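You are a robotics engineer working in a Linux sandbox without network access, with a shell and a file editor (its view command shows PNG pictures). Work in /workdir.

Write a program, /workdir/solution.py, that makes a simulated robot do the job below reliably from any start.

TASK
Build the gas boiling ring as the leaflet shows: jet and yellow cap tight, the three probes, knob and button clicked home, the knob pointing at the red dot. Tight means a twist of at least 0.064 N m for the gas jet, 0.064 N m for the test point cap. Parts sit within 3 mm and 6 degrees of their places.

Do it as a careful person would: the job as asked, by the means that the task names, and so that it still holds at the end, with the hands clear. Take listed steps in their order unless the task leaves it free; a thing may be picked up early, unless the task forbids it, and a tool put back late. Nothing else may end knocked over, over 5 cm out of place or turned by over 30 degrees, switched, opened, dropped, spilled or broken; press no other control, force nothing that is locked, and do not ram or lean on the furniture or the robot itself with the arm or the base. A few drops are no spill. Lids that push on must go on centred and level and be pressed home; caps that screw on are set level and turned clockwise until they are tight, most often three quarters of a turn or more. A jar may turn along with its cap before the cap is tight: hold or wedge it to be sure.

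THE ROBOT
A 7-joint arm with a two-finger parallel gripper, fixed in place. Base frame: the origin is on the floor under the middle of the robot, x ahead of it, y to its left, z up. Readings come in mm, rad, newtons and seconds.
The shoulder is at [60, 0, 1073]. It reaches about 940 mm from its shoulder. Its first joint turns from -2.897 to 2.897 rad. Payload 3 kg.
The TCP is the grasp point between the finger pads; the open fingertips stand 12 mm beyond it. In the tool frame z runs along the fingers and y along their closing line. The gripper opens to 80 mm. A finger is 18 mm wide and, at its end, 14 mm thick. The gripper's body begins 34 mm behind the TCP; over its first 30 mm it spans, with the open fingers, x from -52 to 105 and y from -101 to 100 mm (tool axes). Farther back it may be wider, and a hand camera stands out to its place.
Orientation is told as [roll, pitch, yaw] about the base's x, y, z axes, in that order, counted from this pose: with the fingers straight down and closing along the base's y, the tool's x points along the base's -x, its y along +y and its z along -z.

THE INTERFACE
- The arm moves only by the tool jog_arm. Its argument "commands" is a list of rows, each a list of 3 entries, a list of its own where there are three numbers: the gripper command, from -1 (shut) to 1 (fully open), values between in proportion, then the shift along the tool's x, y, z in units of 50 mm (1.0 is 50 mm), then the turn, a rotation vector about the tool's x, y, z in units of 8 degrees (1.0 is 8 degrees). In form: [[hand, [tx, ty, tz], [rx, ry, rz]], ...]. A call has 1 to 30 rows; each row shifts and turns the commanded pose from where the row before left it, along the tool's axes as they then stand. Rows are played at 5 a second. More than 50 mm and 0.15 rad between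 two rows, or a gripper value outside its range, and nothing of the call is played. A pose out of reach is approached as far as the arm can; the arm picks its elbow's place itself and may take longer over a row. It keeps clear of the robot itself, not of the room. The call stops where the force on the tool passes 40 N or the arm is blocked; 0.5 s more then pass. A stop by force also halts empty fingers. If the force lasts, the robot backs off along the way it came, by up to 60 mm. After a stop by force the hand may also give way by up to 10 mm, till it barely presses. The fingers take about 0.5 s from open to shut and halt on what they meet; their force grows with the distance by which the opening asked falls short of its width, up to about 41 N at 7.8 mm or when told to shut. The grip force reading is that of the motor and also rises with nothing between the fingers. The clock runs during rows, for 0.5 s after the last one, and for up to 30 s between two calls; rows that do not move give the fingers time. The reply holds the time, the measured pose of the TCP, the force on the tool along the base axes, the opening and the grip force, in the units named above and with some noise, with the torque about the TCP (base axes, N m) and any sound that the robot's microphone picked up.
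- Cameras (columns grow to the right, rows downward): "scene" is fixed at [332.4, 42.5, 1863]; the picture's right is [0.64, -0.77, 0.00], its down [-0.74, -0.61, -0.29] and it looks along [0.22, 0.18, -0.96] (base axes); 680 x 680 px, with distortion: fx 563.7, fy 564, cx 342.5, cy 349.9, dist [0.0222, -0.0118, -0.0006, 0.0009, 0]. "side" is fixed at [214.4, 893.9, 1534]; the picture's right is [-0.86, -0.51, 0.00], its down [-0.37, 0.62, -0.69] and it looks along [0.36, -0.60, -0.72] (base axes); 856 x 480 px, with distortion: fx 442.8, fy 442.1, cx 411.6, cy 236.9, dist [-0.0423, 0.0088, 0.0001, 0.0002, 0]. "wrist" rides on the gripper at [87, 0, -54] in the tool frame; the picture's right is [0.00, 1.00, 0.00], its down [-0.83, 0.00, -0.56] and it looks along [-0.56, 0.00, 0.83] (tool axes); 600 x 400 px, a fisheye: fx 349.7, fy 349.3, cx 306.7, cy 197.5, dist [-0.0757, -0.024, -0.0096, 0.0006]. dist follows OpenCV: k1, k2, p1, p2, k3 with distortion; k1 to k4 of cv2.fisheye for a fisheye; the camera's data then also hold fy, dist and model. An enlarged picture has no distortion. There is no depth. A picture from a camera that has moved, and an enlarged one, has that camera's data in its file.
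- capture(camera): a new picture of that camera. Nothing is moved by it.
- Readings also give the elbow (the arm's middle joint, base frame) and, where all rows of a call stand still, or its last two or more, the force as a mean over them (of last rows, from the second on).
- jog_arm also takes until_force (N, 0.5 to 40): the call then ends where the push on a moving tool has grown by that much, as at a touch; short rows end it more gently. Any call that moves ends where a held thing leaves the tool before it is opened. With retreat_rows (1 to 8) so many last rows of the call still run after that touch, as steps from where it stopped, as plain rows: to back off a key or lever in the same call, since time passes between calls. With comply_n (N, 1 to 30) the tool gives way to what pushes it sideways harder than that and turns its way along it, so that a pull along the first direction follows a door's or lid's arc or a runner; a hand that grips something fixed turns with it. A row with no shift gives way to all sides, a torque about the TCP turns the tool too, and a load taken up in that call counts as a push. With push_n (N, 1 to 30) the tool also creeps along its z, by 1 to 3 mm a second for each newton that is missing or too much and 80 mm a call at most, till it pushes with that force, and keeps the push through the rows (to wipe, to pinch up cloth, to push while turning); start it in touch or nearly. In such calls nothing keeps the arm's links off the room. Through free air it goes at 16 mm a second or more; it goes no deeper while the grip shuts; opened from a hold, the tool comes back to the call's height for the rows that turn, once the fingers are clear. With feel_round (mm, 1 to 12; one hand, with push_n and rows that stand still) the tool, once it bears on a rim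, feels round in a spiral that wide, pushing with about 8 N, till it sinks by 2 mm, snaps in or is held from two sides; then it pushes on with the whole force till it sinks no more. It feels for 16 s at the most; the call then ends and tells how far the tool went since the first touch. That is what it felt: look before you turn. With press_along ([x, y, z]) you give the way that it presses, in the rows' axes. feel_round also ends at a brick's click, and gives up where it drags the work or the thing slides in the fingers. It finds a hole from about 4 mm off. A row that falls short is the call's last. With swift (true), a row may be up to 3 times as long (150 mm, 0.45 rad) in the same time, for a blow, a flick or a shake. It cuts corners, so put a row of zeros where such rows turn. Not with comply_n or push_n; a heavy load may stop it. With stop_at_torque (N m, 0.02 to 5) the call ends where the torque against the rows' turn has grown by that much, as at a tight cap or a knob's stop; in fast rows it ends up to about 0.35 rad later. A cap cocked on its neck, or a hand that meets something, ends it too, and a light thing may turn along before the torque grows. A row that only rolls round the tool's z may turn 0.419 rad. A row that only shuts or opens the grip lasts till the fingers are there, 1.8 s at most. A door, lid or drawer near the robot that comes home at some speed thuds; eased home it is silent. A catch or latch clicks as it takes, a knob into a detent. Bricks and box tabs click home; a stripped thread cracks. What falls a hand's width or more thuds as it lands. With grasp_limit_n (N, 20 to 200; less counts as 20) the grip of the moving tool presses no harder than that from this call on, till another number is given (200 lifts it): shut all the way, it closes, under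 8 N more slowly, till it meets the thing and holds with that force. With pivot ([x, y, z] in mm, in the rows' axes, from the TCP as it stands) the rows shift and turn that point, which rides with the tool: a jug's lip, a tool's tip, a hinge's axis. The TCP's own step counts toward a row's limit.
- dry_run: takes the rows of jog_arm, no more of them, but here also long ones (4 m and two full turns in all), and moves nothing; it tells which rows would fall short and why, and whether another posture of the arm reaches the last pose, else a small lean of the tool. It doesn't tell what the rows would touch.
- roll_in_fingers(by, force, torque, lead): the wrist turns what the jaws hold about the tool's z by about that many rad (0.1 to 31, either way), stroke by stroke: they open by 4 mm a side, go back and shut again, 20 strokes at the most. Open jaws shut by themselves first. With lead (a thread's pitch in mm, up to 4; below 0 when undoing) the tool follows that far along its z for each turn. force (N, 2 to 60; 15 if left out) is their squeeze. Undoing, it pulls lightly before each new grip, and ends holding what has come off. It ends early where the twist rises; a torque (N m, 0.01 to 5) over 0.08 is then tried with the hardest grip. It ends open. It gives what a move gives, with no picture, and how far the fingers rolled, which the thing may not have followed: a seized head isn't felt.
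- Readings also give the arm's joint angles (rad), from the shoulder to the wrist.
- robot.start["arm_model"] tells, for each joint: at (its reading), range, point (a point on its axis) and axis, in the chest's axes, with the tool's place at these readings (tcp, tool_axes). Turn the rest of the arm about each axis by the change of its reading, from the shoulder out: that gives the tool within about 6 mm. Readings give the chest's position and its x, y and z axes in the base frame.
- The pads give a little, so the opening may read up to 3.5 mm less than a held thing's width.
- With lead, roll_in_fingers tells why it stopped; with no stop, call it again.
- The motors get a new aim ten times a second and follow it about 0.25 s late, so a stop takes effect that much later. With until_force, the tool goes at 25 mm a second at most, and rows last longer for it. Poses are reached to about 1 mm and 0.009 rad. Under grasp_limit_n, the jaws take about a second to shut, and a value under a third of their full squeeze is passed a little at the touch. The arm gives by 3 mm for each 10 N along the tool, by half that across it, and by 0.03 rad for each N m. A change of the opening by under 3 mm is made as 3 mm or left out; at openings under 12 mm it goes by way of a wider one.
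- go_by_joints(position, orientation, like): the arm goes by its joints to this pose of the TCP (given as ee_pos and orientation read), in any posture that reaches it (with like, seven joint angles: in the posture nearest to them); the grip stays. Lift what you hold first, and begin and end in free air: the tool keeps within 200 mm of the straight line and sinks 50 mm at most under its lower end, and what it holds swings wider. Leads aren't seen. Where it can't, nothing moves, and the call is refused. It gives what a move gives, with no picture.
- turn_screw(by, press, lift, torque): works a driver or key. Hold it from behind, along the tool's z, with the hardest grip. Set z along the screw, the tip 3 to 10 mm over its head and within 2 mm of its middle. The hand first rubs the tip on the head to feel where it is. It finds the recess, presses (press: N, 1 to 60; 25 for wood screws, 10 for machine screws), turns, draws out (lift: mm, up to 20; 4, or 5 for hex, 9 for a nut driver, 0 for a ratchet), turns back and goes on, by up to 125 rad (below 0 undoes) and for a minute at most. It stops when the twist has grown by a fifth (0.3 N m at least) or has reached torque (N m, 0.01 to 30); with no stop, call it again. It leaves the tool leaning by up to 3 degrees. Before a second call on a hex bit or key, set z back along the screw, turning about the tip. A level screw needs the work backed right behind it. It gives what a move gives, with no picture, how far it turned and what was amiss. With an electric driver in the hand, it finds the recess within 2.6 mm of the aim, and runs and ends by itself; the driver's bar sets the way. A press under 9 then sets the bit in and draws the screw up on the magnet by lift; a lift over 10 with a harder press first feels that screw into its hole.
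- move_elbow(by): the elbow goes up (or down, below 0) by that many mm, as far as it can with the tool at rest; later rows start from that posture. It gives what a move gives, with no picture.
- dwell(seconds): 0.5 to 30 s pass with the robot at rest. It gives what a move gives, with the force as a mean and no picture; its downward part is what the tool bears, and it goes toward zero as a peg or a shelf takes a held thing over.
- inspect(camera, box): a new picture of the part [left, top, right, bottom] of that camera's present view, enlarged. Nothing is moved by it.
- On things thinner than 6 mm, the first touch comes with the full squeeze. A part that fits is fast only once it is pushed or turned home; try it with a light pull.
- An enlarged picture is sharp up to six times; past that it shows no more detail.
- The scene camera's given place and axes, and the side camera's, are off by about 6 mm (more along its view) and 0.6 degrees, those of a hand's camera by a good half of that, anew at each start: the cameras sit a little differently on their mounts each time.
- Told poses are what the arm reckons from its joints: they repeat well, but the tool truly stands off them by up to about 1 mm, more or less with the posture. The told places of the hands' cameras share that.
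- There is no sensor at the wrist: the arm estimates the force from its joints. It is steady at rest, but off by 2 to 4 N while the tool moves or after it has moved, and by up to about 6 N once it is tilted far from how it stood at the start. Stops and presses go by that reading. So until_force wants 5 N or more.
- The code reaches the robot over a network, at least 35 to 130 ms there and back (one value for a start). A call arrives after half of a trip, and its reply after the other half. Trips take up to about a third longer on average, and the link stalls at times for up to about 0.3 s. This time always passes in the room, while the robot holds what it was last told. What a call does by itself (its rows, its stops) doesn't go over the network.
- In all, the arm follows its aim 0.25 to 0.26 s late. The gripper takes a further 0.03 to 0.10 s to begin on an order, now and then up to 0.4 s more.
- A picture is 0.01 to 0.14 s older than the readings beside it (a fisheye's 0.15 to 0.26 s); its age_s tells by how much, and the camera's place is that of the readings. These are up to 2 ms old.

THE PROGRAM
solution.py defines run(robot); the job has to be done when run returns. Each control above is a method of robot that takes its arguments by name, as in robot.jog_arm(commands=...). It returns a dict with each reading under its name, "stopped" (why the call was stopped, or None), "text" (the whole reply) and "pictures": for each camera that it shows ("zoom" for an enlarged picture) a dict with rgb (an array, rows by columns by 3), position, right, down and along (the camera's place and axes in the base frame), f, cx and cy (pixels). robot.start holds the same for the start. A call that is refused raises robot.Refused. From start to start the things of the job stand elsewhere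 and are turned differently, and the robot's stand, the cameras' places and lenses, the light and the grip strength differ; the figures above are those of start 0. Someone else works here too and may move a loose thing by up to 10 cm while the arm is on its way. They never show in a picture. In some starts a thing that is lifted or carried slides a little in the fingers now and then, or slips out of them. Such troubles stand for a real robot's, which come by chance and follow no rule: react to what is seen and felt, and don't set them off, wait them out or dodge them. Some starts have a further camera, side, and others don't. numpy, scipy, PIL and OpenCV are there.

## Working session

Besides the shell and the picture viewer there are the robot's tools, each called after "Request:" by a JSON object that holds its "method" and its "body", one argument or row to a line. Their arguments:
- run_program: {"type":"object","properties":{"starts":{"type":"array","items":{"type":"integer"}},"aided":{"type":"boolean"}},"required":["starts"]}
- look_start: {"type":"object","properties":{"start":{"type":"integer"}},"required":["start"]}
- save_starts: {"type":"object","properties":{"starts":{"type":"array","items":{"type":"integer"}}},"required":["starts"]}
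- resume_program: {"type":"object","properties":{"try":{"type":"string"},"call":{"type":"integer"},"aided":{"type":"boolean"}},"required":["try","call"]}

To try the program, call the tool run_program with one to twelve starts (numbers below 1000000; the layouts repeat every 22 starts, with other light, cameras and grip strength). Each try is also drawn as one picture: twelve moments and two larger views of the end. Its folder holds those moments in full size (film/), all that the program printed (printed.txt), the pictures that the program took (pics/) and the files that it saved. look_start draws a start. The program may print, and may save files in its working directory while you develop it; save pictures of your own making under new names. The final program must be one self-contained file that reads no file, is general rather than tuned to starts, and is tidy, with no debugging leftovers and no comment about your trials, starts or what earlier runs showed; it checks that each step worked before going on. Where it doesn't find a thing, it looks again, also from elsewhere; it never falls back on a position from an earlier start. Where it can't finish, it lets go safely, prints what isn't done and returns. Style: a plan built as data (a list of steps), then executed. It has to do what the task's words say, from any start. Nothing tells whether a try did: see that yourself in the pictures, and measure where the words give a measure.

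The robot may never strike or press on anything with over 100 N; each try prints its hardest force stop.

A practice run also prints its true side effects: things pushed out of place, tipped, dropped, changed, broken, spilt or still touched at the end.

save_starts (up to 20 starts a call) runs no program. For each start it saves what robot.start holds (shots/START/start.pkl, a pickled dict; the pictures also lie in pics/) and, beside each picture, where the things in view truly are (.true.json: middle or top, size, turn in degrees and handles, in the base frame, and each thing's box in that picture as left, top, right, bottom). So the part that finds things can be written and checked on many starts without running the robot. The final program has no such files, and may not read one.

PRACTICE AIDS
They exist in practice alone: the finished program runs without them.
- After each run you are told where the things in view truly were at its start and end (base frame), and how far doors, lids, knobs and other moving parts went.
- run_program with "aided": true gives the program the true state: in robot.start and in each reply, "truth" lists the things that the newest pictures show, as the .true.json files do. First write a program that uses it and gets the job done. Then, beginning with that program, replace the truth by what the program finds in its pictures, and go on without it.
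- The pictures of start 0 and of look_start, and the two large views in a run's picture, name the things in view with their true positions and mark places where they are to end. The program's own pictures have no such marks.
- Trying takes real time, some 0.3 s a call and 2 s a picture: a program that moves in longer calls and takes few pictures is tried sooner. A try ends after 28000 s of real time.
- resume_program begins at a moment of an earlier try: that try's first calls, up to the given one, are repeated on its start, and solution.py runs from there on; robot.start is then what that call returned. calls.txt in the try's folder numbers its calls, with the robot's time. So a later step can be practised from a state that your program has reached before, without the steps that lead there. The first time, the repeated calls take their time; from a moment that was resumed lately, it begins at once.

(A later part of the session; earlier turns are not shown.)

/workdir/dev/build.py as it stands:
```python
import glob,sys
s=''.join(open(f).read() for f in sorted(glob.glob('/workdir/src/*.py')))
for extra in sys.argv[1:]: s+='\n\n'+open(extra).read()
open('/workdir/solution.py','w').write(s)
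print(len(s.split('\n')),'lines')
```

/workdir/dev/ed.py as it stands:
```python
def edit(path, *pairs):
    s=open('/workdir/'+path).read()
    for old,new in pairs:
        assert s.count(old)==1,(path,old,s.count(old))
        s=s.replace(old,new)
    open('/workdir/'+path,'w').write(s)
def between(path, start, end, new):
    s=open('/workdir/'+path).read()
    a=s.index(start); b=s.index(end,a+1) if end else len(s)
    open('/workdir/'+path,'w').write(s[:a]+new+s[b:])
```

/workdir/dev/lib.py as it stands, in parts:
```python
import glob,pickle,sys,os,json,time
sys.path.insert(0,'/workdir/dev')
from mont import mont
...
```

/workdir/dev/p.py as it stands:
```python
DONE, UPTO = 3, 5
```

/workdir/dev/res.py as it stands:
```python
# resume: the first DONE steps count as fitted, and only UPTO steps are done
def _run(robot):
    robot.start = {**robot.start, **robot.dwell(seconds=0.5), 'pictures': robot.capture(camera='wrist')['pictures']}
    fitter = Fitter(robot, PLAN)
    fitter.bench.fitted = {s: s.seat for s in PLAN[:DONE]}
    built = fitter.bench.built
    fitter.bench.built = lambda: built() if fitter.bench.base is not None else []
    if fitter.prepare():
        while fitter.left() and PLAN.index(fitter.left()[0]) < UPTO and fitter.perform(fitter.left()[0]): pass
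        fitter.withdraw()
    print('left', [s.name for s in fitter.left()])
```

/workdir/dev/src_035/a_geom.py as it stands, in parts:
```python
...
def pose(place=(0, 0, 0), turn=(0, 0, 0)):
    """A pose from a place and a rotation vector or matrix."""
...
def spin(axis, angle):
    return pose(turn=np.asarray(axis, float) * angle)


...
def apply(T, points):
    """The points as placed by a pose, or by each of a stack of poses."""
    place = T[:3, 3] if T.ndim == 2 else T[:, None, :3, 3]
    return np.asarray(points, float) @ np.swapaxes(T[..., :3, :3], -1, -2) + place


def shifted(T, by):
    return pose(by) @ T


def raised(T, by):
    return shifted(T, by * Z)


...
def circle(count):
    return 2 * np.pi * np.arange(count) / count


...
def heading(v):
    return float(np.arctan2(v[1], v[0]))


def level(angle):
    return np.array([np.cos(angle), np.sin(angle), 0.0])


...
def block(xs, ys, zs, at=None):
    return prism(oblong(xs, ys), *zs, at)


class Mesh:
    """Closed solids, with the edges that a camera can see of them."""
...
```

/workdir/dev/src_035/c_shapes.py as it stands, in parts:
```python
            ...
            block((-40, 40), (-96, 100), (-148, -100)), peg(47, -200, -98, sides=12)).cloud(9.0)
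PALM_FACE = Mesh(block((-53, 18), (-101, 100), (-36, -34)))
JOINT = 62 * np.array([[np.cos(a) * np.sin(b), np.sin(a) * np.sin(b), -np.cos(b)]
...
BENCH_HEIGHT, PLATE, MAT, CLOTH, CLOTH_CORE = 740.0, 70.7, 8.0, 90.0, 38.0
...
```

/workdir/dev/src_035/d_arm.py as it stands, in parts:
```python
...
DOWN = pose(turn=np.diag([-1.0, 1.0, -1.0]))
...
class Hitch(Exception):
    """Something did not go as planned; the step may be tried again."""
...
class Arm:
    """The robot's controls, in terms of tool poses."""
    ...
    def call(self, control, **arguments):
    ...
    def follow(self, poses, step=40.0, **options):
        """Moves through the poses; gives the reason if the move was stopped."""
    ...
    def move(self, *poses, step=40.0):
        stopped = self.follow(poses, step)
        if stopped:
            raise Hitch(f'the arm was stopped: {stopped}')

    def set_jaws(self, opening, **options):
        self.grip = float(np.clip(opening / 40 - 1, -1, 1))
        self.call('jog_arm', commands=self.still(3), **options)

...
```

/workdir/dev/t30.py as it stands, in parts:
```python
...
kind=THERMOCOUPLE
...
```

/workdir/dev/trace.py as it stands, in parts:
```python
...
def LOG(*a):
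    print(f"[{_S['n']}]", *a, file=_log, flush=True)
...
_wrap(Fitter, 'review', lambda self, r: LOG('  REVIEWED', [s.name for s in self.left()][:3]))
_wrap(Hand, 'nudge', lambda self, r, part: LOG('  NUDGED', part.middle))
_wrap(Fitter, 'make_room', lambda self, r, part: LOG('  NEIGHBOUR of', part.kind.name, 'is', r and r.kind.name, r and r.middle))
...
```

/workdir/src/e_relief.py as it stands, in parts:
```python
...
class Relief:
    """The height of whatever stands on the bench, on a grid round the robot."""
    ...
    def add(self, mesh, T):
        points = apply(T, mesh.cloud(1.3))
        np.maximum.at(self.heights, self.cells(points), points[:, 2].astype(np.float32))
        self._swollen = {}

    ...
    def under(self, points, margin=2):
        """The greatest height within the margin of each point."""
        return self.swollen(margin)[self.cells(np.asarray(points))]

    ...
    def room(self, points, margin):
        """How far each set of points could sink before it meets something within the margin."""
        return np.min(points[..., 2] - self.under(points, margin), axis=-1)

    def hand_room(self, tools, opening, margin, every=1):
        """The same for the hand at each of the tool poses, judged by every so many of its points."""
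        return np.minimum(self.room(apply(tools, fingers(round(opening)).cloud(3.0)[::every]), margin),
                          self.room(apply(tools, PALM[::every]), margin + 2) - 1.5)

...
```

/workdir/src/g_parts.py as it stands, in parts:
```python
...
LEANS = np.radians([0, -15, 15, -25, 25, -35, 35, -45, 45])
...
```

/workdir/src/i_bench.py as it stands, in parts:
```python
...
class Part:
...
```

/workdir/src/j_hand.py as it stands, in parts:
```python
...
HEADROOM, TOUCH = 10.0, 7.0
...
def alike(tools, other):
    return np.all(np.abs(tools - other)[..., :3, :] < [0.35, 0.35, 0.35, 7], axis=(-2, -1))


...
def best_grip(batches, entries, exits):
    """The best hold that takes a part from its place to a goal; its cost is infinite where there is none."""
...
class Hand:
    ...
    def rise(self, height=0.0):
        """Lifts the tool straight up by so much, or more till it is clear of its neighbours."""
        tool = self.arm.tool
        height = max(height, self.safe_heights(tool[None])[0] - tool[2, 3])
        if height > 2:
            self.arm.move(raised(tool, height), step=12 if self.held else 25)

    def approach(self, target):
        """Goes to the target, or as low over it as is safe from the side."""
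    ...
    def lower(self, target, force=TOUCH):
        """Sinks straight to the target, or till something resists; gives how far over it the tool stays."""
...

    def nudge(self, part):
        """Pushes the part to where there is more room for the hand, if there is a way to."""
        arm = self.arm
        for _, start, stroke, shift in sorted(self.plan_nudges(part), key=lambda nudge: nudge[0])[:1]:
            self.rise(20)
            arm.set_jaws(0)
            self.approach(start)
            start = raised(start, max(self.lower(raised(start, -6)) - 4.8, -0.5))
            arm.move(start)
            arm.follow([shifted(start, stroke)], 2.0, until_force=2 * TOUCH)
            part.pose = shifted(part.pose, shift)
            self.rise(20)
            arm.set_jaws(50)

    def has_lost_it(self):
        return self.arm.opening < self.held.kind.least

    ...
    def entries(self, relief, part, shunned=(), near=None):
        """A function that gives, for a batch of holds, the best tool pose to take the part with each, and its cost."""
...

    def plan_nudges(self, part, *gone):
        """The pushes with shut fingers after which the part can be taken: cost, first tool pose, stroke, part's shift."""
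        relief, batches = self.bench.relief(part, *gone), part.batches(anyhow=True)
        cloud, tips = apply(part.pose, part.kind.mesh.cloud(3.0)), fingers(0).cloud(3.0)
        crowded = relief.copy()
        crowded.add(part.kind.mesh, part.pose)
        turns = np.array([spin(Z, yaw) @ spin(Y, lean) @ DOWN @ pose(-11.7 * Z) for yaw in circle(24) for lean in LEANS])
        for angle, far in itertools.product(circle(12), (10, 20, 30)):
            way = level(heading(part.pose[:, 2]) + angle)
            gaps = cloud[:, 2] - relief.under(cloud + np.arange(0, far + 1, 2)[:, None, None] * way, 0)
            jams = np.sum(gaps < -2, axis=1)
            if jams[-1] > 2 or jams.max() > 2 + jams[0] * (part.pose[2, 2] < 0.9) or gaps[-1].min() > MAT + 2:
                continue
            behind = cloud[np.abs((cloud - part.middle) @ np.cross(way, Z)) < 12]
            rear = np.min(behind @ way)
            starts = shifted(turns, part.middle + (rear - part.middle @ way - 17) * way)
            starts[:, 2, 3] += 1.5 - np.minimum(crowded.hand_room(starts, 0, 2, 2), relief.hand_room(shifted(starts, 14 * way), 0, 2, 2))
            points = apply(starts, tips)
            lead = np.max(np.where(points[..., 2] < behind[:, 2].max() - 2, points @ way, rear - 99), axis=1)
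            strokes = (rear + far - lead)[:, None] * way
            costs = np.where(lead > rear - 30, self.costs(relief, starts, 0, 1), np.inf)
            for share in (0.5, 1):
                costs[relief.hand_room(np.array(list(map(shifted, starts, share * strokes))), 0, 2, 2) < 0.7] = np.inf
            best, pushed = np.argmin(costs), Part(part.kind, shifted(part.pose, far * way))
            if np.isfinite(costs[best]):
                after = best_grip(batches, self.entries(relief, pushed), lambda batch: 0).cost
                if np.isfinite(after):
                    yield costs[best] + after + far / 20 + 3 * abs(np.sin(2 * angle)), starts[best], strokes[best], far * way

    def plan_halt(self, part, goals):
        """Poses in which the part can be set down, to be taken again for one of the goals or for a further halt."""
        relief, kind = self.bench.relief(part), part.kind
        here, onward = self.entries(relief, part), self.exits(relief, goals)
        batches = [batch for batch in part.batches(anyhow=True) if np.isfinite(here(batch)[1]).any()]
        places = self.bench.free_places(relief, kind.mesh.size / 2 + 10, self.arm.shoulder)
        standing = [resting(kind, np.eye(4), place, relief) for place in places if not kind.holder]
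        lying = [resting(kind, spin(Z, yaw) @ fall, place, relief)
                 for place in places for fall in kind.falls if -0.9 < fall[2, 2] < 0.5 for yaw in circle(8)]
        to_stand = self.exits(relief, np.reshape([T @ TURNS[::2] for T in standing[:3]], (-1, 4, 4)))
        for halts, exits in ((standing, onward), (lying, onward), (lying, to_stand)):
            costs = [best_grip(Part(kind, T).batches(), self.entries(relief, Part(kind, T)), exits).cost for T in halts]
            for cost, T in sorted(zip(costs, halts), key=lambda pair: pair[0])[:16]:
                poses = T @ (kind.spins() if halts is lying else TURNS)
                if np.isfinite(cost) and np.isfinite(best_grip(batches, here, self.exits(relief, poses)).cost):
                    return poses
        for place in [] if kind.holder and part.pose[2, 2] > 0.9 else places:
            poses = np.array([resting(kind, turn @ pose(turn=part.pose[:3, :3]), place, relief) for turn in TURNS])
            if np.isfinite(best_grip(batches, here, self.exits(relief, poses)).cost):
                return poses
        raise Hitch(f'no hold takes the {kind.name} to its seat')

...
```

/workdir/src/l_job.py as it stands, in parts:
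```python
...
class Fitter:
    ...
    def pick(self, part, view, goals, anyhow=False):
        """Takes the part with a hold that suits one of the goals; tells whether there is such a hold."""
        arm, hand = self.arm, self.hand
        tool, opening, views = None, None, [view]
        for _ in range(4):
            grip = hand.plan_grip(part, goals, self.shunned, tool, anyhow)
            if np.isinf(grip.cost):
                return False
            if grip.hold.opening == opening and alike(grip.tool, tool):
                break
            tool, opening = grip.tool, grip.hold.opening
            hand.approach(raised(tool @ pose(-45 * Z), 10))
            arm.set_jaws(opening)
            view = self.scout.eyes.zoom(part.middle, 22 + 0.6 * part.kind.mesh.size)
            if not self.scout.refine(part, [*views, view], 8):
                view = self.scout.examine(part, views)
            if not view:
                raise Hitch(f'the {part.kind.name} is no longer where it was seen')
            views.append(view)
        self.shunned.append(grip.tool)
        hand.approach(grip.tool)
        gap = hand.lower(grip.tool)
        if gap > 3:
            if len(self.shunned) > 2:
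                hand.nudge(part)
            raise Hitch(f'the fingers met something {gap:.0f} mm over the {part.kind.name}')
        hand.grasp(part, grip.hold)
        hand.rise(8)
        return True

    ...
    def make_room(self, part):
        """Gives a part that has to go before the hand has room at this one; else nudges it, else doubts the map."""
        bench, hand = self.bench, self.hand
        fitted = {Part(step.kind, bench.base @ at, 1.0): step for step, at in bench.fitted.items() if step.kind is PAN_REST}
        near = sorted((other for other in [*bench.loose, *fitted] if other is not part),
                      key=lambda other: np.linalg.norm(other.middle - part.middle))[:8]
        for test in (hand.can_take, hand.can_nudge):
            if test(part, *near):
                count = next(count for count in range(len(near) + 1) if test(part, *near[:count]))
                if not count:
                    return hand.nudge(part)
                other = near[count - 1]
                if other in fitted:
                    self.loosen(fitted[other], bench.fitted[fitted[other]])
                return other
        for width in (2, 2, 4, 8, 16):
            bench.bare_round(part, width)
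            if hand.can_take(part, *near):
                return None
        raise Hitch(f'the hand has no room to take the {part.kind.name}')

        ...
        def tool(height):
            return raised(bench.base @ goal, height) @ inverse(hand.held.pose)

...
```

```bash
cd /workdir; cut -c1-170 runs/037_start10/trace.txt | grep -vE "RECOVERED|REVIEWED|^\[[0-9]+\]       " | sed -n 6,75p
```

```text
[29]   refine gas knob True 0.43 at [369.3  33.3 754.1] tilt 0 err [0.3 0.3 0.1] truetilt 0
[31]   refine burner cap True 0.51 at [416.1 407.6 753.1] tilt 24 err [ 0.1 -0.4 -0.9] truetilt 24
[34]   refine thermocouple True 0.41 at [516.2  77.5 745.4] tilt 93 err [ 0.2  1.5 -0.6] truetilt 90
[36]   refine thermocouple True 0.42 at [516.3  77.2 745.5] tilt 93 err [ 0.3  1.2 -0.5] truetilt 90
[36]   plan none
[36]   NEIGHBOUR of thermocouple is knob bezel [461.   40.2 751.3]
[38]   refine knob bezel True 0.58 at [462.1  41.2 751.9] tilt 1 err [ 1.1  1.2 -0.1] truetilt 0
[38]   HALT [431.  626.1 747.4] [0. 0. 1.]
[38]   plan cost 2.5 at [ 0.   0.  12.8] hold lean 0 tool x [ 0.1 -1.  -0. ] z [-0.  0. -1.]
[41]   refine knob bezel True 0.63 at [462.5  40.6 752.5] tilt 0 err [1.5 0.6 0.5] truetilt 0
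[41]   plan cost 2.5 at [ 0.   0.  12.8] hold lean 0 tool x [ 0.2 -1.  -0. ] z [ 0.  0. -1.]
[46]   lower -0.9 [ 0.4 -0.1] F [2.2, 0.2, 1.6]
[47]   grasp 53.7/56 skew 0.0 [ 0.5 -0.1 12.1]
[51]   gauge [-1.3  0.4  0.9] [-0.1  0.1  0. ] 0.52 0.52 n10 at [430.4 627.4 776.1] tilt 0 err [-0.6  0.4  0.1] truetilt 0
[55]   lower 2.2 [0.2 0.6] F [2.0, 0.4, 3.2]
[56]    MOVED burner cap [ 0. -3. -2.] tilt 24 20
[59]   refine thermocouple True 0.42 at [516.9  77.2 745.3] tilt 89 err [ 0.9  1.2 -0.7] truetilt 90
[59]   plan none
[66]     jog_arm {'until_force': 7.0} [506.2, 48.9, 761.9] F [2.1, 0.9, 0.7] w 0.0 ['stopped in row 3: touch']
[66]   lower 6.3 [ 0.1 -0.8] F [2.1, 0.9, 0.7]
[70]   NUDGED [521.2  86.3 745.3]
[70]   NEIGHBOUR of thermocouple is None None
[72]   refine thermocouple True 0.45 at [516.5  76.6 745.3] tilt 92 err [ 0.5  0.6 -0.7] truetilt 90
[72]   plan none
[78]     jog_arm {'until_force': 7.0} [484.1, 49.7, 762.7] F [1.3, 0.6, 1.9] w 0.0 ['stopped in row 5: touch']
[78]   lower 6.9 [ 0.4 -0.6] F [1.3, 0.6, 1.9]
[82]   NUDGED [533.4  87.3 745.3]
[82]   NEIGHBOUR of thermocouple is None None
[84]   refine thermocouple True 0.45 at [516.1  76.8 745.2] tilt 92 err [ 0.1  0.8 -0.8] truetilt 90
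[84]   plan none
[90]     jog_arm {'until_force': 7.0} [484.5, 49.8, 762.7] F [1.3, -1.2, 2.0] w 0.0 ['stopped in row 6: touch']
[90]   lower 6.9 [ 1.1 -0.5] F [1.3, -1.2, 2.0]
[94]   NUDGED [532.9  87.6 745.2]
[94]   NEIGHBOUR of thermocouple is None None
[96]   refine thermocouple True 0.46 at [516.2  76.5 745.2] tilt 91 err [ 0.2  0.5 -0.8] truetilt 90
[96]   plan none
[102]     jog_arm {'until_force': 7.0} [483.5, 49.7, 762.7] F [1.1, -0.2, 0.8] w 0.0 ['stopped in row 6: touch']
[102]   lower 6.9 [-0.  -0.2] F [1.1, -0.2, 0.8]
[106]   NUDGED [533.   87.3 745.2]
[106]   NEIGHBOUR of thermocouple is None None
[108]   refine thermocouple True 0.45 at [516.1  76.7 745.2] tilt 92 err [ 0.1  0.7 -0.8] truetilt 90
[108]   plan none
[114]     jog_arm {'until_force': 7.0} [483.8, 50.8, 762.8] F [1.9, 0.9, 0.9] w 0.0 ['stopped in row 5: touch']
[114]   lower 7.0 [0.5 0.6] F [1.9, 0.9, 0.9]
[118]   NUDGED [532.9  87.5 745.2]
[118]   NEIGHBOUR of thermocouple is None None
[120]   refine thermocouple True 0.45 at [516.2  76.5 745.2] tilt 91 err [ 0.2  0.5 -0.8] truetilt 90
[120]   plan none
[126]     jog_arm {'until_force': 7.0} [483.6, 49.3, 762.8] F [0.6, -0.6, 2.2] w 0.0 ['stopped in row 5: touch']
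[126]   lower 7.0 [ 0.1 -0.7] F [0.6, -0.6, 2.2]
[130]   NUDGED [533.   87.3 745.2]
[130]   NEIGHBOUR of thermocouple is None None
[130] HITCH no hold takes the thermocouple to its seat
[134]   refine thermocouple True 0.44 at [516.2  76.6 745.2] tilt 92 err [ 0.2  0.6 -0.8] truetilt 90
[134]   plan none
[140]     jog_arm {'until_force': 7.0} [483.2, 49.2, 762.9] F [1.1, 1.3, 1.4] w 0.0 ['stopped in row 6: touch']
[140]   lower 7.1 [-0.2 -0.9] F [1.1, 1.3, 1.4]
[144]   NUDGED [533.   87.4 745.2]
[144]   NEIGHBOUR of thermocouple is None None
[146]   refine thermocouple True 0.47 at [516.   76.6 745.2] tilt 91 err [ 0.   0.6 -0.8] truetilt 90
[146]   plan none
[152]     jog_arm {'until_force': 7.0} [483.2, 50.0, 763.0] F [1.6, 1.2, 2.0] w 0.0 ['stopped in row 6: touch']
[152]   lower 7.2 [-0.1 -0.1] F [1.6, 1.2, 2.0]
[156]   NUDGED [532.9  87.3 745.2]
[156]   NEIGHBOUR of thermocouple is None None
[158]   refine thermocouple True 0.45 at [516.1  76.6 745.2] tilt 92 err [ 0.1  0.6 -0.8] truetilt 90
[158]   plan none
[164]     jog_arm {'until_force': 7.0} [483.1, 50.1, 762.8] F [1.8, -0.2, 3.7] w 0.0 ['stopped in row 5: touch']
[164]   lower 7.0 [-0.3 -0. ] F [1.8, -0.2, 3.7]
[168]   NUDGED [532.9  87.4 745.2]
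```

View /workdir/v/leaf.png

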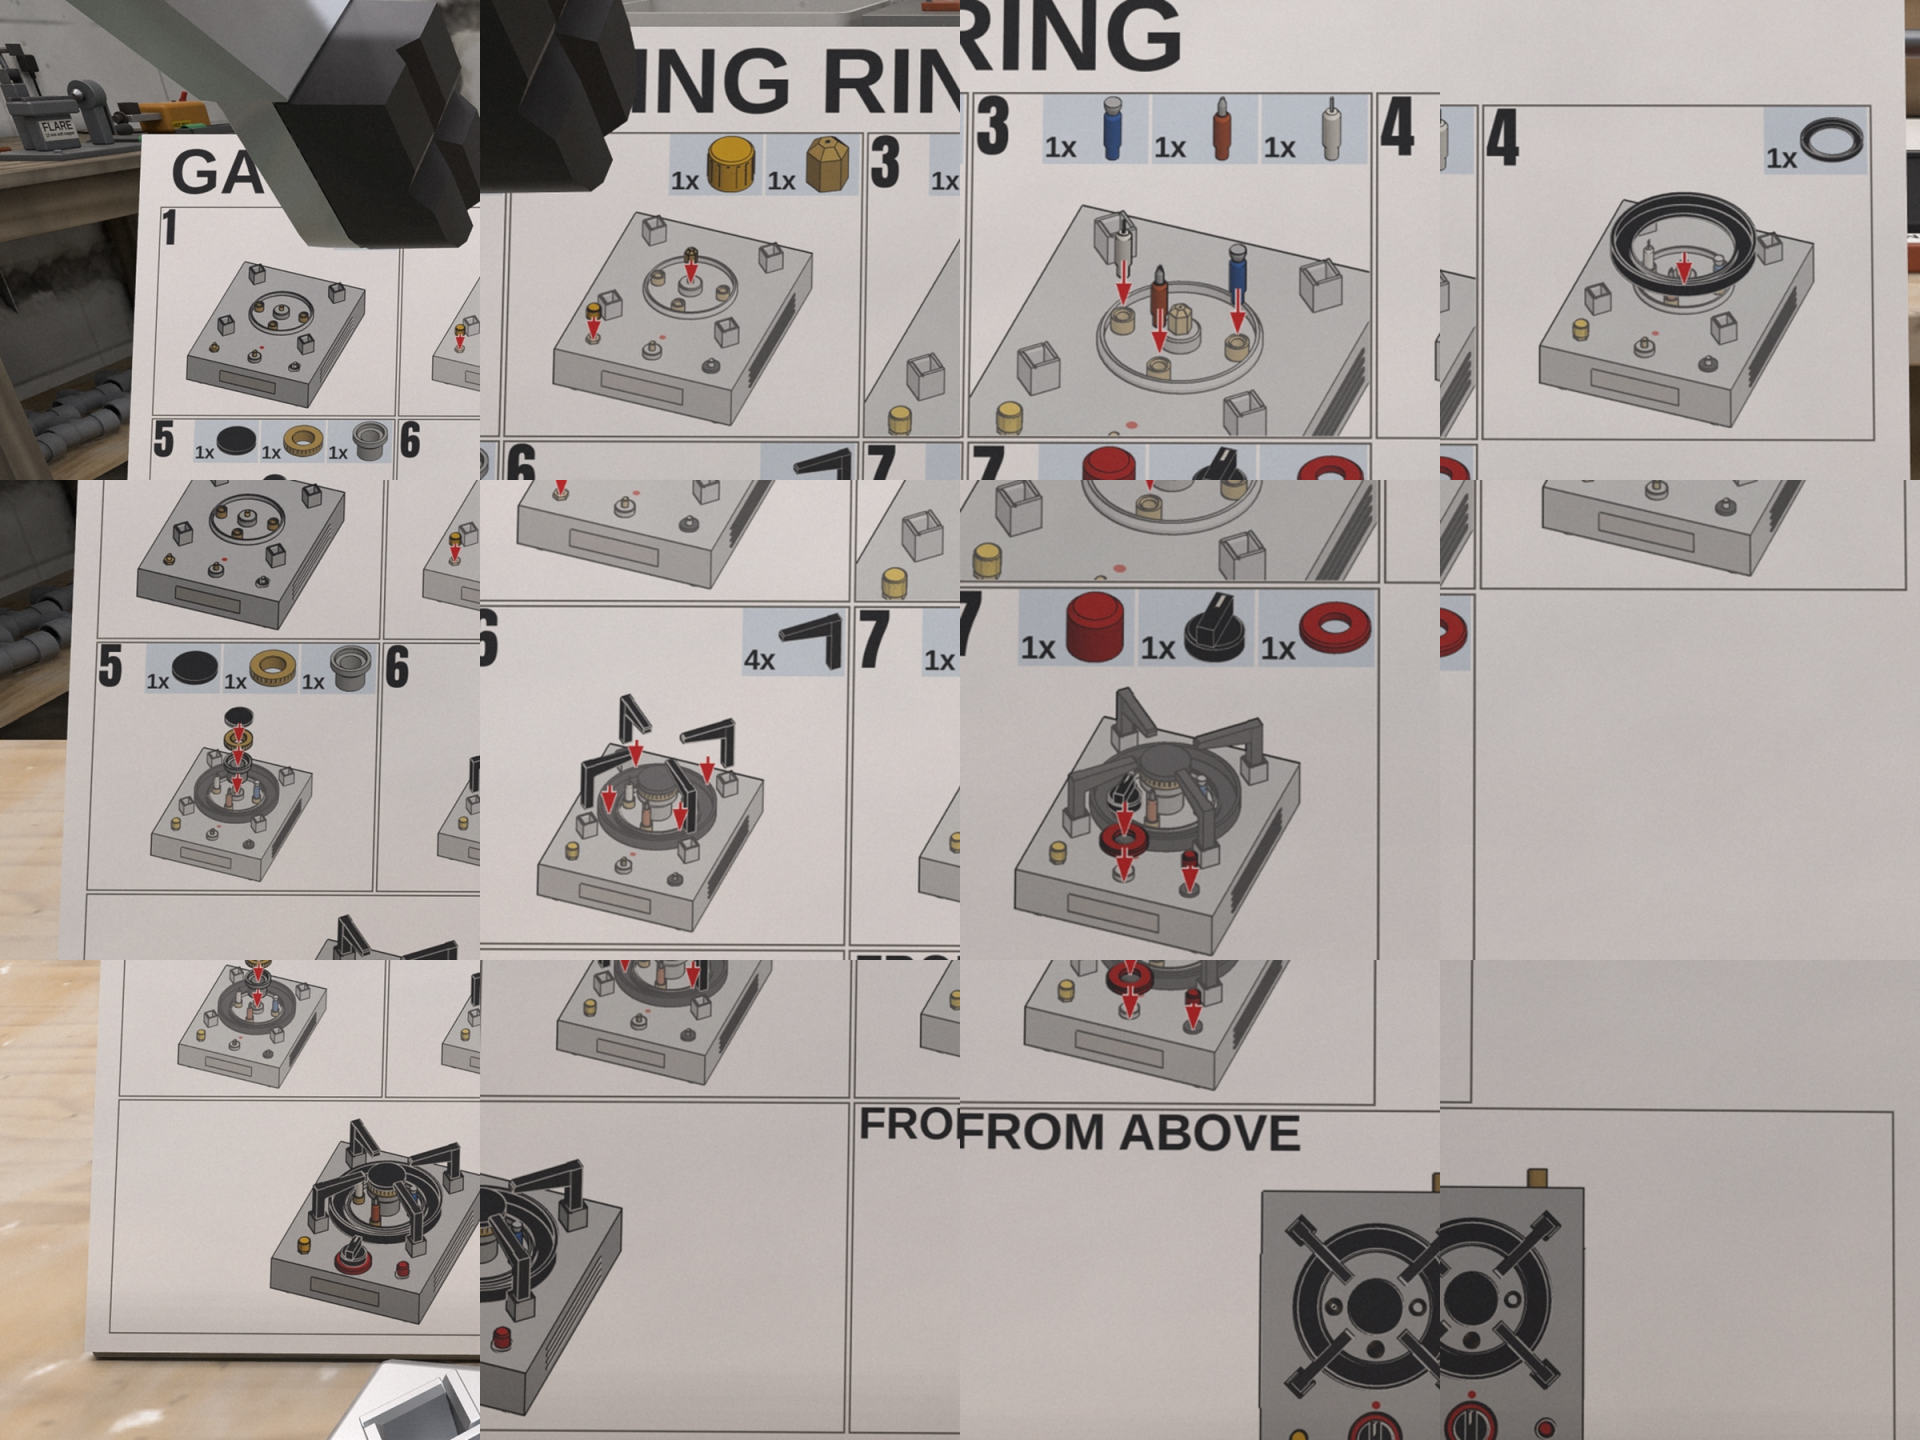

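```bash
cd /workdir; sed -n 312,326p runs/037_start10/calls.txt | cut -c1-150; cat > dev/x1.py <<'E'
def run(robot):
    np.set_printoptions(precision=1,suppress=True)
    arm=Arm(robot); arm.grip=-1.0
    def say(t):
        r=robot.inspect(camera='wrist',box=[150,100,450,400])
        print(t,arm.tool[:3,3],arm.reading['force'],(arm.reading['stopped'] or '')[:50],[(x['name'][:5],x['centre']) for x in r['truth'] if x['name'] in('thermocouple','spark button','pilot burner')])
    T0=arm.tool; say('start'); print(T0[:3,:3].T)
    for dz in (1,0,-1,-2):
        arm.move(raised(T0,dz)); arm.call('dwell',seconds=1); say(f'dz {dz}')
    arm.move(T0)
    for k in range(1,6):
        arm.follow([shifted(T0,(0,6*k,0))],2.0); say(f'stroke {6*k}')
E
python dev/build.py dev/x1.py
```

```text
312 887.1 s jog_arm
313 887.2 s inspect
314 898.4 s jog_arm
315 900.0 s jog_arm
316 903.0 s jog_arm
317 904.4 s jog_arm
318 906.0 s jog_arm
319 908.1 s jog_arm
320 909.3 s jog_arm
321 910.6 s jog_arm
322 913.6 s jog_arm
323 914.9 s jog_arm
324 916.3 s jog_arm
325 919.3 s jog_arm
326 919.4 s inspect
2252 lines
```

Request:
{"method": "resume_program", "body": {
  "try": "runs/037_start10",
  "call": 320,
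  "aided": true
}}

```text
start 10: the program ran to its end; ended at 932 s after 24 calls; force stops 0; side effects: ring thermocouple is still touched; ring case is still touched; picture: runs/038_start10/film.png
truly, at the start (base frame, mm): gas boiling ring middle [560.0, 230.0, 788.0], turned -92.0 degrees; spill ring middle [597.0, 545.0, 757.0], turned -90.0 degrees; burner body middle [497.0, 773.0, 762.0], turned 17.0 degrees; flame ring middle [424.0, 533.0, 757.0], turned 50.0 degrees; burner cap middle [416.0, 408.0, 754.0], turned -158.0 degrees; pan rest middle [668.0, 17.0, 787.0], turned -4.0 degrees; pan rest middle [664.0, -42.0, 787.0], turned -4.0 degrees; pan rest middle [659.0, -102.0, 787.0], turned -4.0 degrees; pan rest middle [655.0, -162.0, 787.0], turned -4.0 degrees; knob bezel middle [461.0, 40.0, 752.0], turned -13.0 degrees; gas jet middle [536.0, -165.0, 755.0], turned 84.0 degrees; igniter middle [566.0, -35.0, 774.0], turned -94.0 degrees; thermocouple middle [561.0, -90.0, 776.0], turned -94.0 degrees; pilot burner middle [570.0, 20.0, 773.0], turned -94.0 degrees; gas knob middle [398.0, -35.0, 758.0], turned 95.0 degrees; spark button middle [505.0, -111.0, 756.0], turned -94.0 degrees
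truly, at the end (base frame, mm): gas boiling ring middle [560.0, 230.0, 788.0], turned -92.0 degrees; spill ring middle [598.0, 545.0, 757.0], turned -90.0 degrees; burner body middle [497.0, 773.0, 762.0], turned 17.0 degrees; flame ring middle [424.0, 533.0, 757.0], turned 50.0 degrees; burner cap middle [416.0, 405.0, 753.0], turned -157.0 degrees; pan rest middle [670.0, 24.0, 787.0], turned -7.0 degrees; pan rest middle [663.0, -36.0, 787.0], turned -7.0 degrees; pan rest middle [656.0, -95.0, 787.0], turned -7.0 degrees; pan rest middle [649.0, -155.0, 787.0], turned -7.0 degrees; knob bezel middle [432.0, 626.0, 752.0], turned -10.0 degrees; gas jet middle [575.0, 230.0, 832.0], turned 157.0 degrees; igniter middle [577.0, 274.0, 837.0], turned 178.0 degrees; thermocouple middle [518.0, 91.0, 746.0], turned -96.0 degrees; pilot burner middle [572.0, 30.0, 773.0], turned -97.0 degrees; gas knob middle [369.0, 33.0, 754.0], turned 128.0 degrees; spark button middle [502.0, -98.0, 756.0], turned -97.0 degrees
start [506.1  48.9 762.2] [2.1, 0.9, 0.7] stopped in row 3: the force on the tool changed by [('therm', [516.0, 76.0, 746.0]), ('pilot', [570.0, 20.0, 773.0]), ('spark', [505.0, -111.0, 756.0])]
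[[ 0.2 -0.9 -0.3]
 [-1.  -0.3  0. ]
 [-0.1  0.2 -1. ]]
dz 1 [506.1  48.9 762.9] [2.4, 1.1, -0.2]  [('therm', [516.0, 76.0, 746.0]), ('pilot', [570.0, 20.0, 773.0]), ('spark', [505.0, -111.0, 756.0])]
dz 0 [506.1  49.  762.1] [2.1, 1.0, -0.3]  [('therm', [516.0, 76.0, 746.0]), ('pilot', [570.0, 20.0, 773.0]), ('spark', [505.0, -111.0, 756.0])]
dz -1 [506.1  49.  762. ] [1.4, 1.4, 2.4]  [('therm', [516.0, 76.0, 746.0]), ('pilot', [570.0, 20.0, 773.0]), ('spark', [505.0, -111.0, 756.0])]
dz -2 [506.1  49.  762. ] [0.3, 1.7, 5.4]  [('therm', [516.0, 76.0, 746.0]), ('pilot', [570.0, 20.0, 773.0]), ('spark', [505.0, -111.0, 756.0])]
stroke 6 [506.4  54.2 762. ] [0.7, -2.0, 4.5]  [('therm', [517.0, 77.0, 746.0]), ('pilot', [571.0, 21.0, 773.0]), ('spark', [505.0, -109.0, 756.0])]
stroke 12 [505.8  60.9 762. ] [0.9, -2.6, 5.2]  [('therm', [517.0, 78.0, 746.0]), ('pilot', [571.0, 23.0, 773.0]), ('spark', [504.0, -107.0, 756.0])]
stroke 18 [506.9  66.8 762. ] [2.5, -3.9, 5.9]  [('therm', [518.0, 90.0, 746.0]), ('pilot', [571.0, 27.0, 773.0]), ('spark', [502.0, -101.0, 756.0])]
stroke 24 [505.8  73.6 762. ] [0.6, -2.4, 4.3]  [('therm', [518.0, 90.0, 746.0]), ('pilot', [571.0, 29.0, 773.0]), ('spark', [502.0, -99.0, 756.0])]
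stroke 30 [506.   78.9 762.5] [1.0, -2.3, 4.8]  [('therm', [518.0, 91.0, 746.0]), ('pilot', [572.0, 30.0, 773.0]), ('spark', [502.0, -98.0, 756.0])]
```

```bash
cd /workdir; cat > /tmp/e6.py <<'E'
import sys; sys.path.insert(0,'/workdir/dev')
from ed import *
between('src/j_hand.py','    def nudge(self, part):','    def has_lost_it(self):','''    def nudge(self, part, shunned):
        """Pushes the part to where there is more room for the hand, if there is a way to; shuns that push from then on."""
        arm = self.arm
        nudges = sorted(self.plan_nudges(part), key=lambda nudge: nudge[0] + sum(3 * alike(nudge[1], other) for other in shunned))
        for _, start, stroke, shift in nudges[:1]:
            shunned.append(start)
            self.rise(20)
            arm.set_jaws(0)
            self.approach(start)
            start = raised(start, max(self.lower(raised(start, -6)) - 5.2, -0.5))
            arm.move(start)
            arm.follow([shifted(start, stroke)], 2.0, until_force=2 * TOUCH)
            part.pose = shifted(part.pose, shift)
            self.rise(20)
            arm.set_jaws(50)

''')
between('src/j_hand.py','    def plan_nudges(self, part, *gone):','    def plan_halt(self, part, goals):','''    def plan_nudges(self, part, *gone):
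        """The pushes with shut fingers after which the part can be taken: cost, first tool pose, stroke, part's shift."""
        relief, batches, alone = self.bench.relief(part, *gone), part.batches(anyhow=True), Relief(0)
        alone.add(part.kind.mesh, part.pose)
        cloud = apply(part.pose, part.kind.mesh.cloud(3.0))
        turns = np.array([spin(Z, yaw) @ spin(Y, lean) @ DOWN @ pose(-12 * Z) for yaw in circle(24) for lean in LEANS])
        for angle, far in itertools.product(circle(4 if part.kind.holder else 8), (10, 20, 30)):
            way = level(heading(part.pose[:, 2]) + angle)
            gaps = cloud[:, 2] - relief.under(cloud + np.arange(0, far + 1, 2)[:, None, None] * way, 0)
            jams = np.sum(gaps < -2, axis=1)
            if jams[-1] > 2 or jams.max() > 2 + jams[0] * (part.pose[2, 2] < 0.9) or gaps[-1].min() > MAT + 2:
                continue
            behind = (cloud - part.middle)[np.abs((cloud - part.middle) @ np.cross(way, Z)) < 14] @ way
            starts = shifted(turns, part.middle + (behind.min() - 17) * way)
            starts[:, 2, 3] += 1.2 - relief.room(apply(starts, FINGERTIPS), 2)[:]
            met = np.array([alone.room(apply(starts, FINGERTIPS) + step * way, 0) < -1.5 for step in range(0, 36, 2)])
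            strokes = (2 * met.argmax(axis=0) + far)[:, None] * way
            costs = np.where(met.argmax(axis=0) > 0, self.costs(relief, starts, 0, 1) + 0.1 * met.argmax(axis=0), np.inf)
            for share in (0.3, 0.7, 1):
                costs[relief.hand_room(np.array(list(map(shifted, starts, share * strokes))), 0, 2, 2) < 0.7] = np.inf
            best, pushed = np.argmin(costs), Part(part.kind, shifted(part.pose, far * way))
            if np.isfinite(costs[best]):
                after = best_grip(batches, self.entries(relief, pushed), lambda batch: 0).cost
                if np.isfinite(after):
                    yield costs[best] + after + far / 20, starts[best], strokes[best], far * way

'''.replace('[:]',''))
edit('src/c_shapes.py',("PALM_FACE =","FINGERTIPS = Mesh(block((-9, 9), (-14, 14), (-6, 12))).cloud(2.0)\nPALM_FACE ="))
edit('src/l_job.py',("""                if not count:
                    return hand.nudge(part)
""","""                if not count:
                    hand.nudge(part, self.shunned)
                    raise Hitch(f'the {part.kind.name} lay too tight to be taken')
"""),("""                hand.nudge(part)
            raise Hitch(f'the fingers met""","""                hand.nudge(part, self.shunned)
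            raise Hitch(f'the fingers met"""))
edit('dev/trace.py',("lambda self, r, part: LOG('  NUDGED'","lambda self, r, part, s: LOG('  NUDGED'"))
E
python /tmp/e6.py; sed -i '/^V=/,$d' dev/t30.py; python dev/t30.py | tail -n +15; echo "DONE, UPTO, ATTEMPTS = 3, 4, 6" > dev/p.py; python dev/build.py dev/trace.py dev/res.py dev/p.py
```

```text
0.8829541206359863
14.5 [521.06  47.16 763.19] [-0.21  0.79  0.57] [-0.15  0.55 -0.82] [-2.86 33.88  0.  ] [-0.84  9.96  0.  ]
17.4 [474.26  66.29 763.19] [-0.21  0.79  0.57] [-0.15  0.55 -0.82] [49.82  4.21  0.  ] [29.89  2.52  0.  ]
2365 lines
```

Request:
{"method": "resume_program", "body": {
  "try": "runs/035_start10",
  "call": 252,
  "aided": true
}}

```text
start 10: the program ran to its end; ended at 1193 s after 196 calls; force stops 1, the hardest at 40 N; side effects: none; picture: runs/039_start10/film.png
truly, at the start (base frame, mm): gas boiling ring middle [560.0, 230.0, 788.0], turned -92.0 degrees; spill ring middle [597.0, 545.0, 757.0], turned -90.0 degrees; burner body middle [497.0, 773.0, 762.0], turned 17.0 degrees; flame ring middle [424.0, 533.0, 757.0], turned 50.0 degrees; burner cap middle [416.0, 408.0, 754.0], turned -158.0 degrees; pan rest middle [668.0, 17.0, 787.0], turned -4.0 degrees; pan rest middle [664.0, -42.0, 787.0], turned -4.0 degrees; pan rest middle [659.0, -102.0, 787.0], turned -4.0 degrees; pan rest middle [655.0, -162.0, 787.0], turned -4.0 degrees; knob bezel middle [461.0, 40.0, 752.0], turned -13.0 degrees; gas jet middle [536.0, -165.0, 755.0], turned 84.0 degrees; igniter middle [566.0, -35.0, 774.0], turned -94.0 degrees; thermocouple middle [561.0, -90.0, 776.0], turned -94.0 degrees; pilot burner middle [570.0, 20.0, 773.0], turned -94.0 degrees; gas knob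 middle [398.0, -35.0, 758.0], turned 95.0 degrees; spark button middle [505.0, -111.0, 756.0], turned -94.0 degrees
truly, at the end (base frame, mm): gas boiling ring middle [560.0, 230.0, 788.0], turned -92.0 degrees; spill ring middle [597.0, 545.0, 757.0], turned -90.0 degrees; burner body middle [497.0, 773.0, 762.0], turned 17.0 degrees; flame ring middle [424.0, 533.0, 757.0], turned 50.0 degrees; burner cap middle [416.0, 408.0, 754.0], turned -158.0 degrees; pan rest middle [669.0, 17.0, 787.0], turned -4.0 degrees; pan rest middle [664.0, -42.0, 787.0], turned -4.0 degrees; pan rest middle [660.0, -102.0, 787.0], turned -4.0 degrees; pan rest middle [655.0, -162.0, 787.0], turned -4.0 degrees; knob bezel middle [461.0, 40.0, 752.0], turned -13.0 degrees; gas jet middle [575.0, 230.0, 832.0], turned 157.0 degrees; igniter middle [577.0, 274.0, 837.0], turned 178.0 degrees; thermocouple middle [531.0, 232.0, 838.0], turned -22.0 degrees; pilot burner middle [573.0, 186.0, 835.0], turned 8.0 degrees; gas knob middle [369.0, 33.0, 754.0], turned 128.0 degrees; spark button middle [505.0, -111.0, 756.0], turned -94.0 degrees
thermocouple: the thermocouple lay too tight to be taken
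thermocouple: the arm was stopped: stopped in row 13: the held thing left the tool; the commanded pose is now the measured one
thermocouple: the arm was stopped: stopped in row 5: the held thing left the tool; the commanded pose is now the measured one
left ['spill ring', 'burner body', 'flame ring', 'burner cap', 'pan rest 1', 'pan rest 2', 'pan rest 3', 'pan rest 4', 'knob bezel', 'gas knob', 'spark button']
```

```bash
cd /workdir; cut -c1-170 runs/039_start10/trace.txt | grep -vE "RECOVERED|REVIEWED|^\[[0-9]+\]       " | sed -n 9,85p
```

```text
[37]   refine thermocouple True 0.42 at [516.4  76.9 745.5] tilt 93 err [ 0.4  0.9 -0.5] truetilt 90
[37]   plan none
[37]   NEIGHBOUR of thermocouple is pilot burner [569.9  21.5 772.4]
[39]   refine pilot burner True 0.59 at [570.8  20.6 773.2] tilt 0 err [0.8 0.6 0.2] truetilt 0
[39]   plan cost 0.4 at [ 0.  0. 33.] hold lean 0 tool x [-0.8  0.6 -0. ] z [ 0. -0. -1.]
[42]   refine pilot burner True 0.55 at [570.7  20.1 773.5] tilt 0 err [0.7 0.1 0.5] truetilt 0
[42]   plan cost 0.6 at [ 0.  0. 33.] hold lean 0 tool x [-0.7  0.7  0. ] z [ 0.  0. -1.]
[47]   lower 0.6 [-0.5  0.7] F [1.2, 0.9, 0.8]
[48]   grasp 11.0/12 skew 0.0 [-0.5  0.3 33.8]
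[51]   gauge [-0.1 -0.1  0.7] [ 0.5  0.  -0. ] 0.36 0.38 n10 at [574.1 187.  871.6] tilt 1 err [ 0.1  1.  -0.4] truetilt 1
[51]      base 0.43 [ 0.1 -0.6 -0.1]
[55]   lower -0.4 [-0.1 -0.5] F [2.1, 0.7, 0.8]
[56]   gauge [-0.2  0.   0. ] [-0.1 -0.  -0. ] 0.35 0.37 n10 at [574.3 185.6 851.6] tilt 0 err [ 0.3  0.6 -0.4] truetilt 0
[56]      base 0.47 [ 0.1 -0.1 -0.1]
[59]     jog_arm {'until_force': 7.0} [574.3, 185.4, 853.9] F [1.7, 1.6, 1.2] w 11.0 ['stopped in row 3: touch']
[59]   lower 11.3 [-0.   0.3] F [1.7, 1.6, 1.2]
[60]     jog_arm {'push_n': 8, 'feel_round': 5} [573.9, 185.6, 845.5] F [1.3, 1.4, 1.2] w 11.0 ['stopped in row 12: it sank and bears again, or is held from two sides']
[62]     jog_arm {'until_force': 7.0} [574.0, 185.3, 845.5] F [0.5, 0.8, 0.9] w 11.0 ['stopped in row 4: touch']
[62]   lower 2.9 [-0.   0.1] F [0.5, 0.8, 0.9]
[62]   offered [-0.2  0.1  0.9]
[63]     jog_arm {'push_n': 30} [573.7, 186.1, 843.4] F [-12.6, -2.8, 29.8] w 11.2 ['heard: snap']
[67]      base 0.47 [-0.3  0.3 -0. ]
[67]   seat pilot burner [ 0.   0.1 -0.6] [ 0.  -0.5  4.9] 0.43
[69]   refine thermocouple True 0.34 at [517.4  77.2 745.2] tilt 90 err [ 1.4  1.2 -0.8] truetilt 90
[69]   plan none
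[75]     jog_arm {'until_force': 7.0} [518.1, 49.2, 762.8] F [1.7, 0.8, 1.0] w 0.0 ['stopped in row 6: touch']
[75]   lower 5.4 [ 0.2 -0.2] F [1.7, 0.8, 1.0]
[77]    MOVED thermocouple [ 0. 10.  0.] tilt 90 91
[79]   NUDGED [516.5  87.2 745.2]
[79] HITCH the thermocouple lay too tight to be taken
[83]   refine thermocouple True 0.46 at [516.   86.9 745.4] tilt 92 err [ 0.   0.9 -0.6] truetilt 90
[83]   plan none
[83]   HALT [ 463.9 -113.1  753.5] [-0. -1.  0.]
[83]   plan cost 12.8 at [ 8.1 -4.9 27.7] hold lean 92 tool x [-0.1 -0.9 -0.4] z [ 0.   0.4 -0.9]
[86]   refine thermocouple True 0.48 at [517.   86.8 745.4] tilt 90 err [ 1.   0.8 -0.6] truetilt 90
[86]   plan cost 12.9 at [ 8.1 -4.9 28. ] hold lean 90 tool x [-0.  -0.9 -0.4] z [ 0.   0.4 -0.9]
[91]     jog_arm {'until_force': 7.0} [517.4, 81.9, 754.9] F [2.5, 1.4, 0.9] w 71.7 ['stopped in row 4: touch']
[91]   lower 1.4 [0.7 0. ] F [2.5, 1.4, 0.9]
[92]   grasp 54.8/56 skew 0.0 [ -0.4 -27.5  10.8]
[99]     jog_arm {'until_force': 7.0} [469.2, -140.8, 763.4] F [1.0, 1.1, 1.2] w 54.8 ['stopped in row 4: touch']
[99]   lower 2.5 [ 0.4 -0.1] F [1.0, 1.1, 1.2]
[103]   refine thermocouple True 0.30 at [ 465.9 -140.5  753.9] tilt 87 err [ 0.9  0.5 -0.1] truetilt 90
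[103]   plan cost 6.1 at [10.   0.  32.5] hold lean 30 tool x [-0.   0.5  0.8] z [-0.   0.8 -0.5]
[107]   refine thermocouple True 0.28 at [ 465.5 -140.6  753.5] tilt 88 err [ 0.5  0.4 -0.5] truetilt 90
[107]   plan cost 6.8 at [ 8.5 -0.  35.5] hold lean 35 tool x [-0.   0.6  0.8] z [-0.   0.8 -0.6]
[112]   lower 0.2 [-0.1 -0.4] F [3.0, -1.9, 2.6]
[113]   grasp 11.0/12 skew 0.0 [13.2  0.3 34.2]
[115]     jog_arm {} [522.0, -42.7, 847.9] F [2.3, -0.1, 0.0] w 0.0 ['stopped in row 13: the held thing left the tool']
[115] HITCH the arm was stopped: stopped in row 13: the held thing left the tool; the commanded pose is now the measured one
[119]   refine thermocouple True 0.53 at [538.9 -15.4 753.5] tilt 90 err [ 0.9  0.6 -0.5] truetilt 90
[119]   plan none
[119]   HALT [ 463.9 -113.1  753.5] [-0. -1.  0.]
[119]   plan cost 10.9 at [ 7.9  0.  22.2] hold lean 105 tool x [ 0.5 -0.8  0.3] z [ 0.1 -0.2 -1. ]
[122]   refine thermocouple True 0.32 at [538.6 -16.3 754.3] tilt 89 err [ 0.6 -0.3  0.3] truetilt 90
[122]   plan cost 10.8 at [ 8.   0.  13.9] hold lean 104 tool x [ 0.5 -0.8  0.3] z [ 0.1 -0.2 -1. ]
[127]     jog_arm {'until_force': 7.0} [530.6, -4.4, 762.1] F [0.0, 0.7, 0.8] w 27.9 ['stopped in row 5: the force on the tool passed its limit at 40 N (the readings are 
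[127]   lower 0.2 [-0.2 -0.1] F [0.0, 0.7, 0.8]
[128]   grasp 10.6/12 skew 0.0 [-15.5  -0.1   4.5]
[130]     jog_arm {} [484.6, -97.3, 793.4] F [3.0, 2.7, 0.3] w 0.0 ['stopped in row 5: the held thing left the tool']
[130] HITCH the arm was stopped: stopped in row 5: the held thing left the tool; the commanded pose is now the measured one
[134]   refine thermocouple False 1.00 at [ 486.9 -111.2  775.5] tilt 0 err [-27.1 -40.2  21.5] truetilt 90
[136] find_parts 1s wanted 1 found 1
[138]   refine thermocouple True 0.47 at [514.8 -70.2 753.4] tilt 89 err [ 0.8  0.8 -0.6] truetilt 90
[140]   refine thermocouple True 0.47 at [514.9 -70.2 753.4] tilt 89 err [ 0.9  0.8 -0.6] truetilt 90
[140]   plan none
[140]   HALT [ 463.9 -113.1  753.5] [-0. -1.  0.]
[140]   plan cost 10.4 at [ 6.9 -0.  25.4] hold lean 89 tool x [-0.3  0.9  0. ] z [-0. -0. -1.]
[143]   refine thermocouple True 0.22 at [514.3 -70.4 754.3] tilt 92 err [0.3 0.6 0.3] truetilt 90
[143]   plan cost 10.3 at [ 6.9  0.  16.6] hold lean 92 tool x [-0.3  0.9 -0. ] z [-0.  0. -1.]
[146]   refine thermocouple True 0.26 at [514.4 -70.5 754.4] tilt 92 err [0.4 0.5 0.4] truetilt 90
[146]   plan cost 10.3 at [ 6.9  0.  16.5] hold lean 92 tool x [-0.4  0.9 -0. ] z [-0.  0. -1.]
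[151]   lower 0.1 [ 0.1 -0. ] F [1.1, 0.2, 0.5]
[152]   grasp 10.6/12 skew 0.0 [16.8  0.1  6.4]
[158]     jog_arm {'until_force': 7.0} [464.2, -129.4, 761.9] F [1.7, 0.4, 2.1] w 10.6 ['stopped in row 4: touch']
[158]   lower 3.3 [0.3 0.3] F [1.7, 0.4, 2.1]
[159]    MOVED thermocouple [3. 0. 0.] tilt 88 90
[160]    MOVED thermocouple [-4.  0.  0.] tilt 90 90
```

```bash
cd /workdir; grep -h "passed its limit" runs/0[23]*/trace.txt | cut -c1-330 | head -12; python dev/build.py dev/trace.py
```

```text
[55]     jog_arm {'until_force': 7.0} [660.0, 147.0, 825.8] F [-0.9, -0.6, 1.2] w 16.0 ['stopped in row 5: the force on the tool passed its limit at 40 N (the readings are from after the stop)']
[56]     jog_arm {} [659.9, 147.0, 825.7] F [-2.4, -1.0, 2.4] w 26.0 ['stopped in row 1: the force on the tool passed its limit at 40 N (the readings are from after the stop)']
[434]     jog_arm {} [730.0, 155.2, 822.4] F [1.1, -2.9, -1.6] w 62.3 ['stopped in row 1: the force on the tool passed its limit at 40 N (the readings are from after the stop)']
[192]     jog_arm {'push_n': 30} [581.2, 242.1, 843.3] F [-2.0, -2.9, -0.4] w 11.2 ['heard: snap', 'stopped in row 4: the force on the tool passed its limit at 40 N (the readings are from after the stop)']
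[471]     jog_arm {'until_force': 17.5} [487.9, 235.4, 824.5] F [0.2, -1.8, -0.7] w 52.8 ['stopped in row 4: the force on the tool passed its limit at 40 N (the readings are from after the stop)']
[528]     jog_arm {'push_n': 30} [495.6, 156.3, 826.4] F [0.7, -0.7, -0.3] w 16.8 ['stopped in row 5: the force on the tool passed its limit at 40 N (the readings are from after the stop)']
[176]     jog_arm {'until_force': 7.0} [483.5, 48.9, 762.9] F [0.3, -2.1, 4.0] w 0.0 ['stopped in row 5: the force on the tool passed its limit at 40 N (the readings are from after the stop)']
[801]     jog_arm {'until_force': 7.0} [483.5, 49.7, 763.0] F [1.4, 0.6, 1.3] w 0.0 ['stopped in row 5: the force on the tool passed its limit at 40 N (the readings are from after the stop)']
[1356]     jog_arm {'until_force': 7.0} [483.4, 49.6, 762.6] F [0.8, -1.1, 2.2] w 0.0 ['stopped in row 4: the force on the tool passed its limit at 40 N (the readings are from after the stop)']
[127]     jog_arm {'until_force': 7.0} [530.6, -4.4, 762.1] F [0.0, 0.7, 0.8] w 27.9 ['stopped in row 5: the force on the tool passed its limit at 40 N (the readings are from after the stop)']
2349 lines
```

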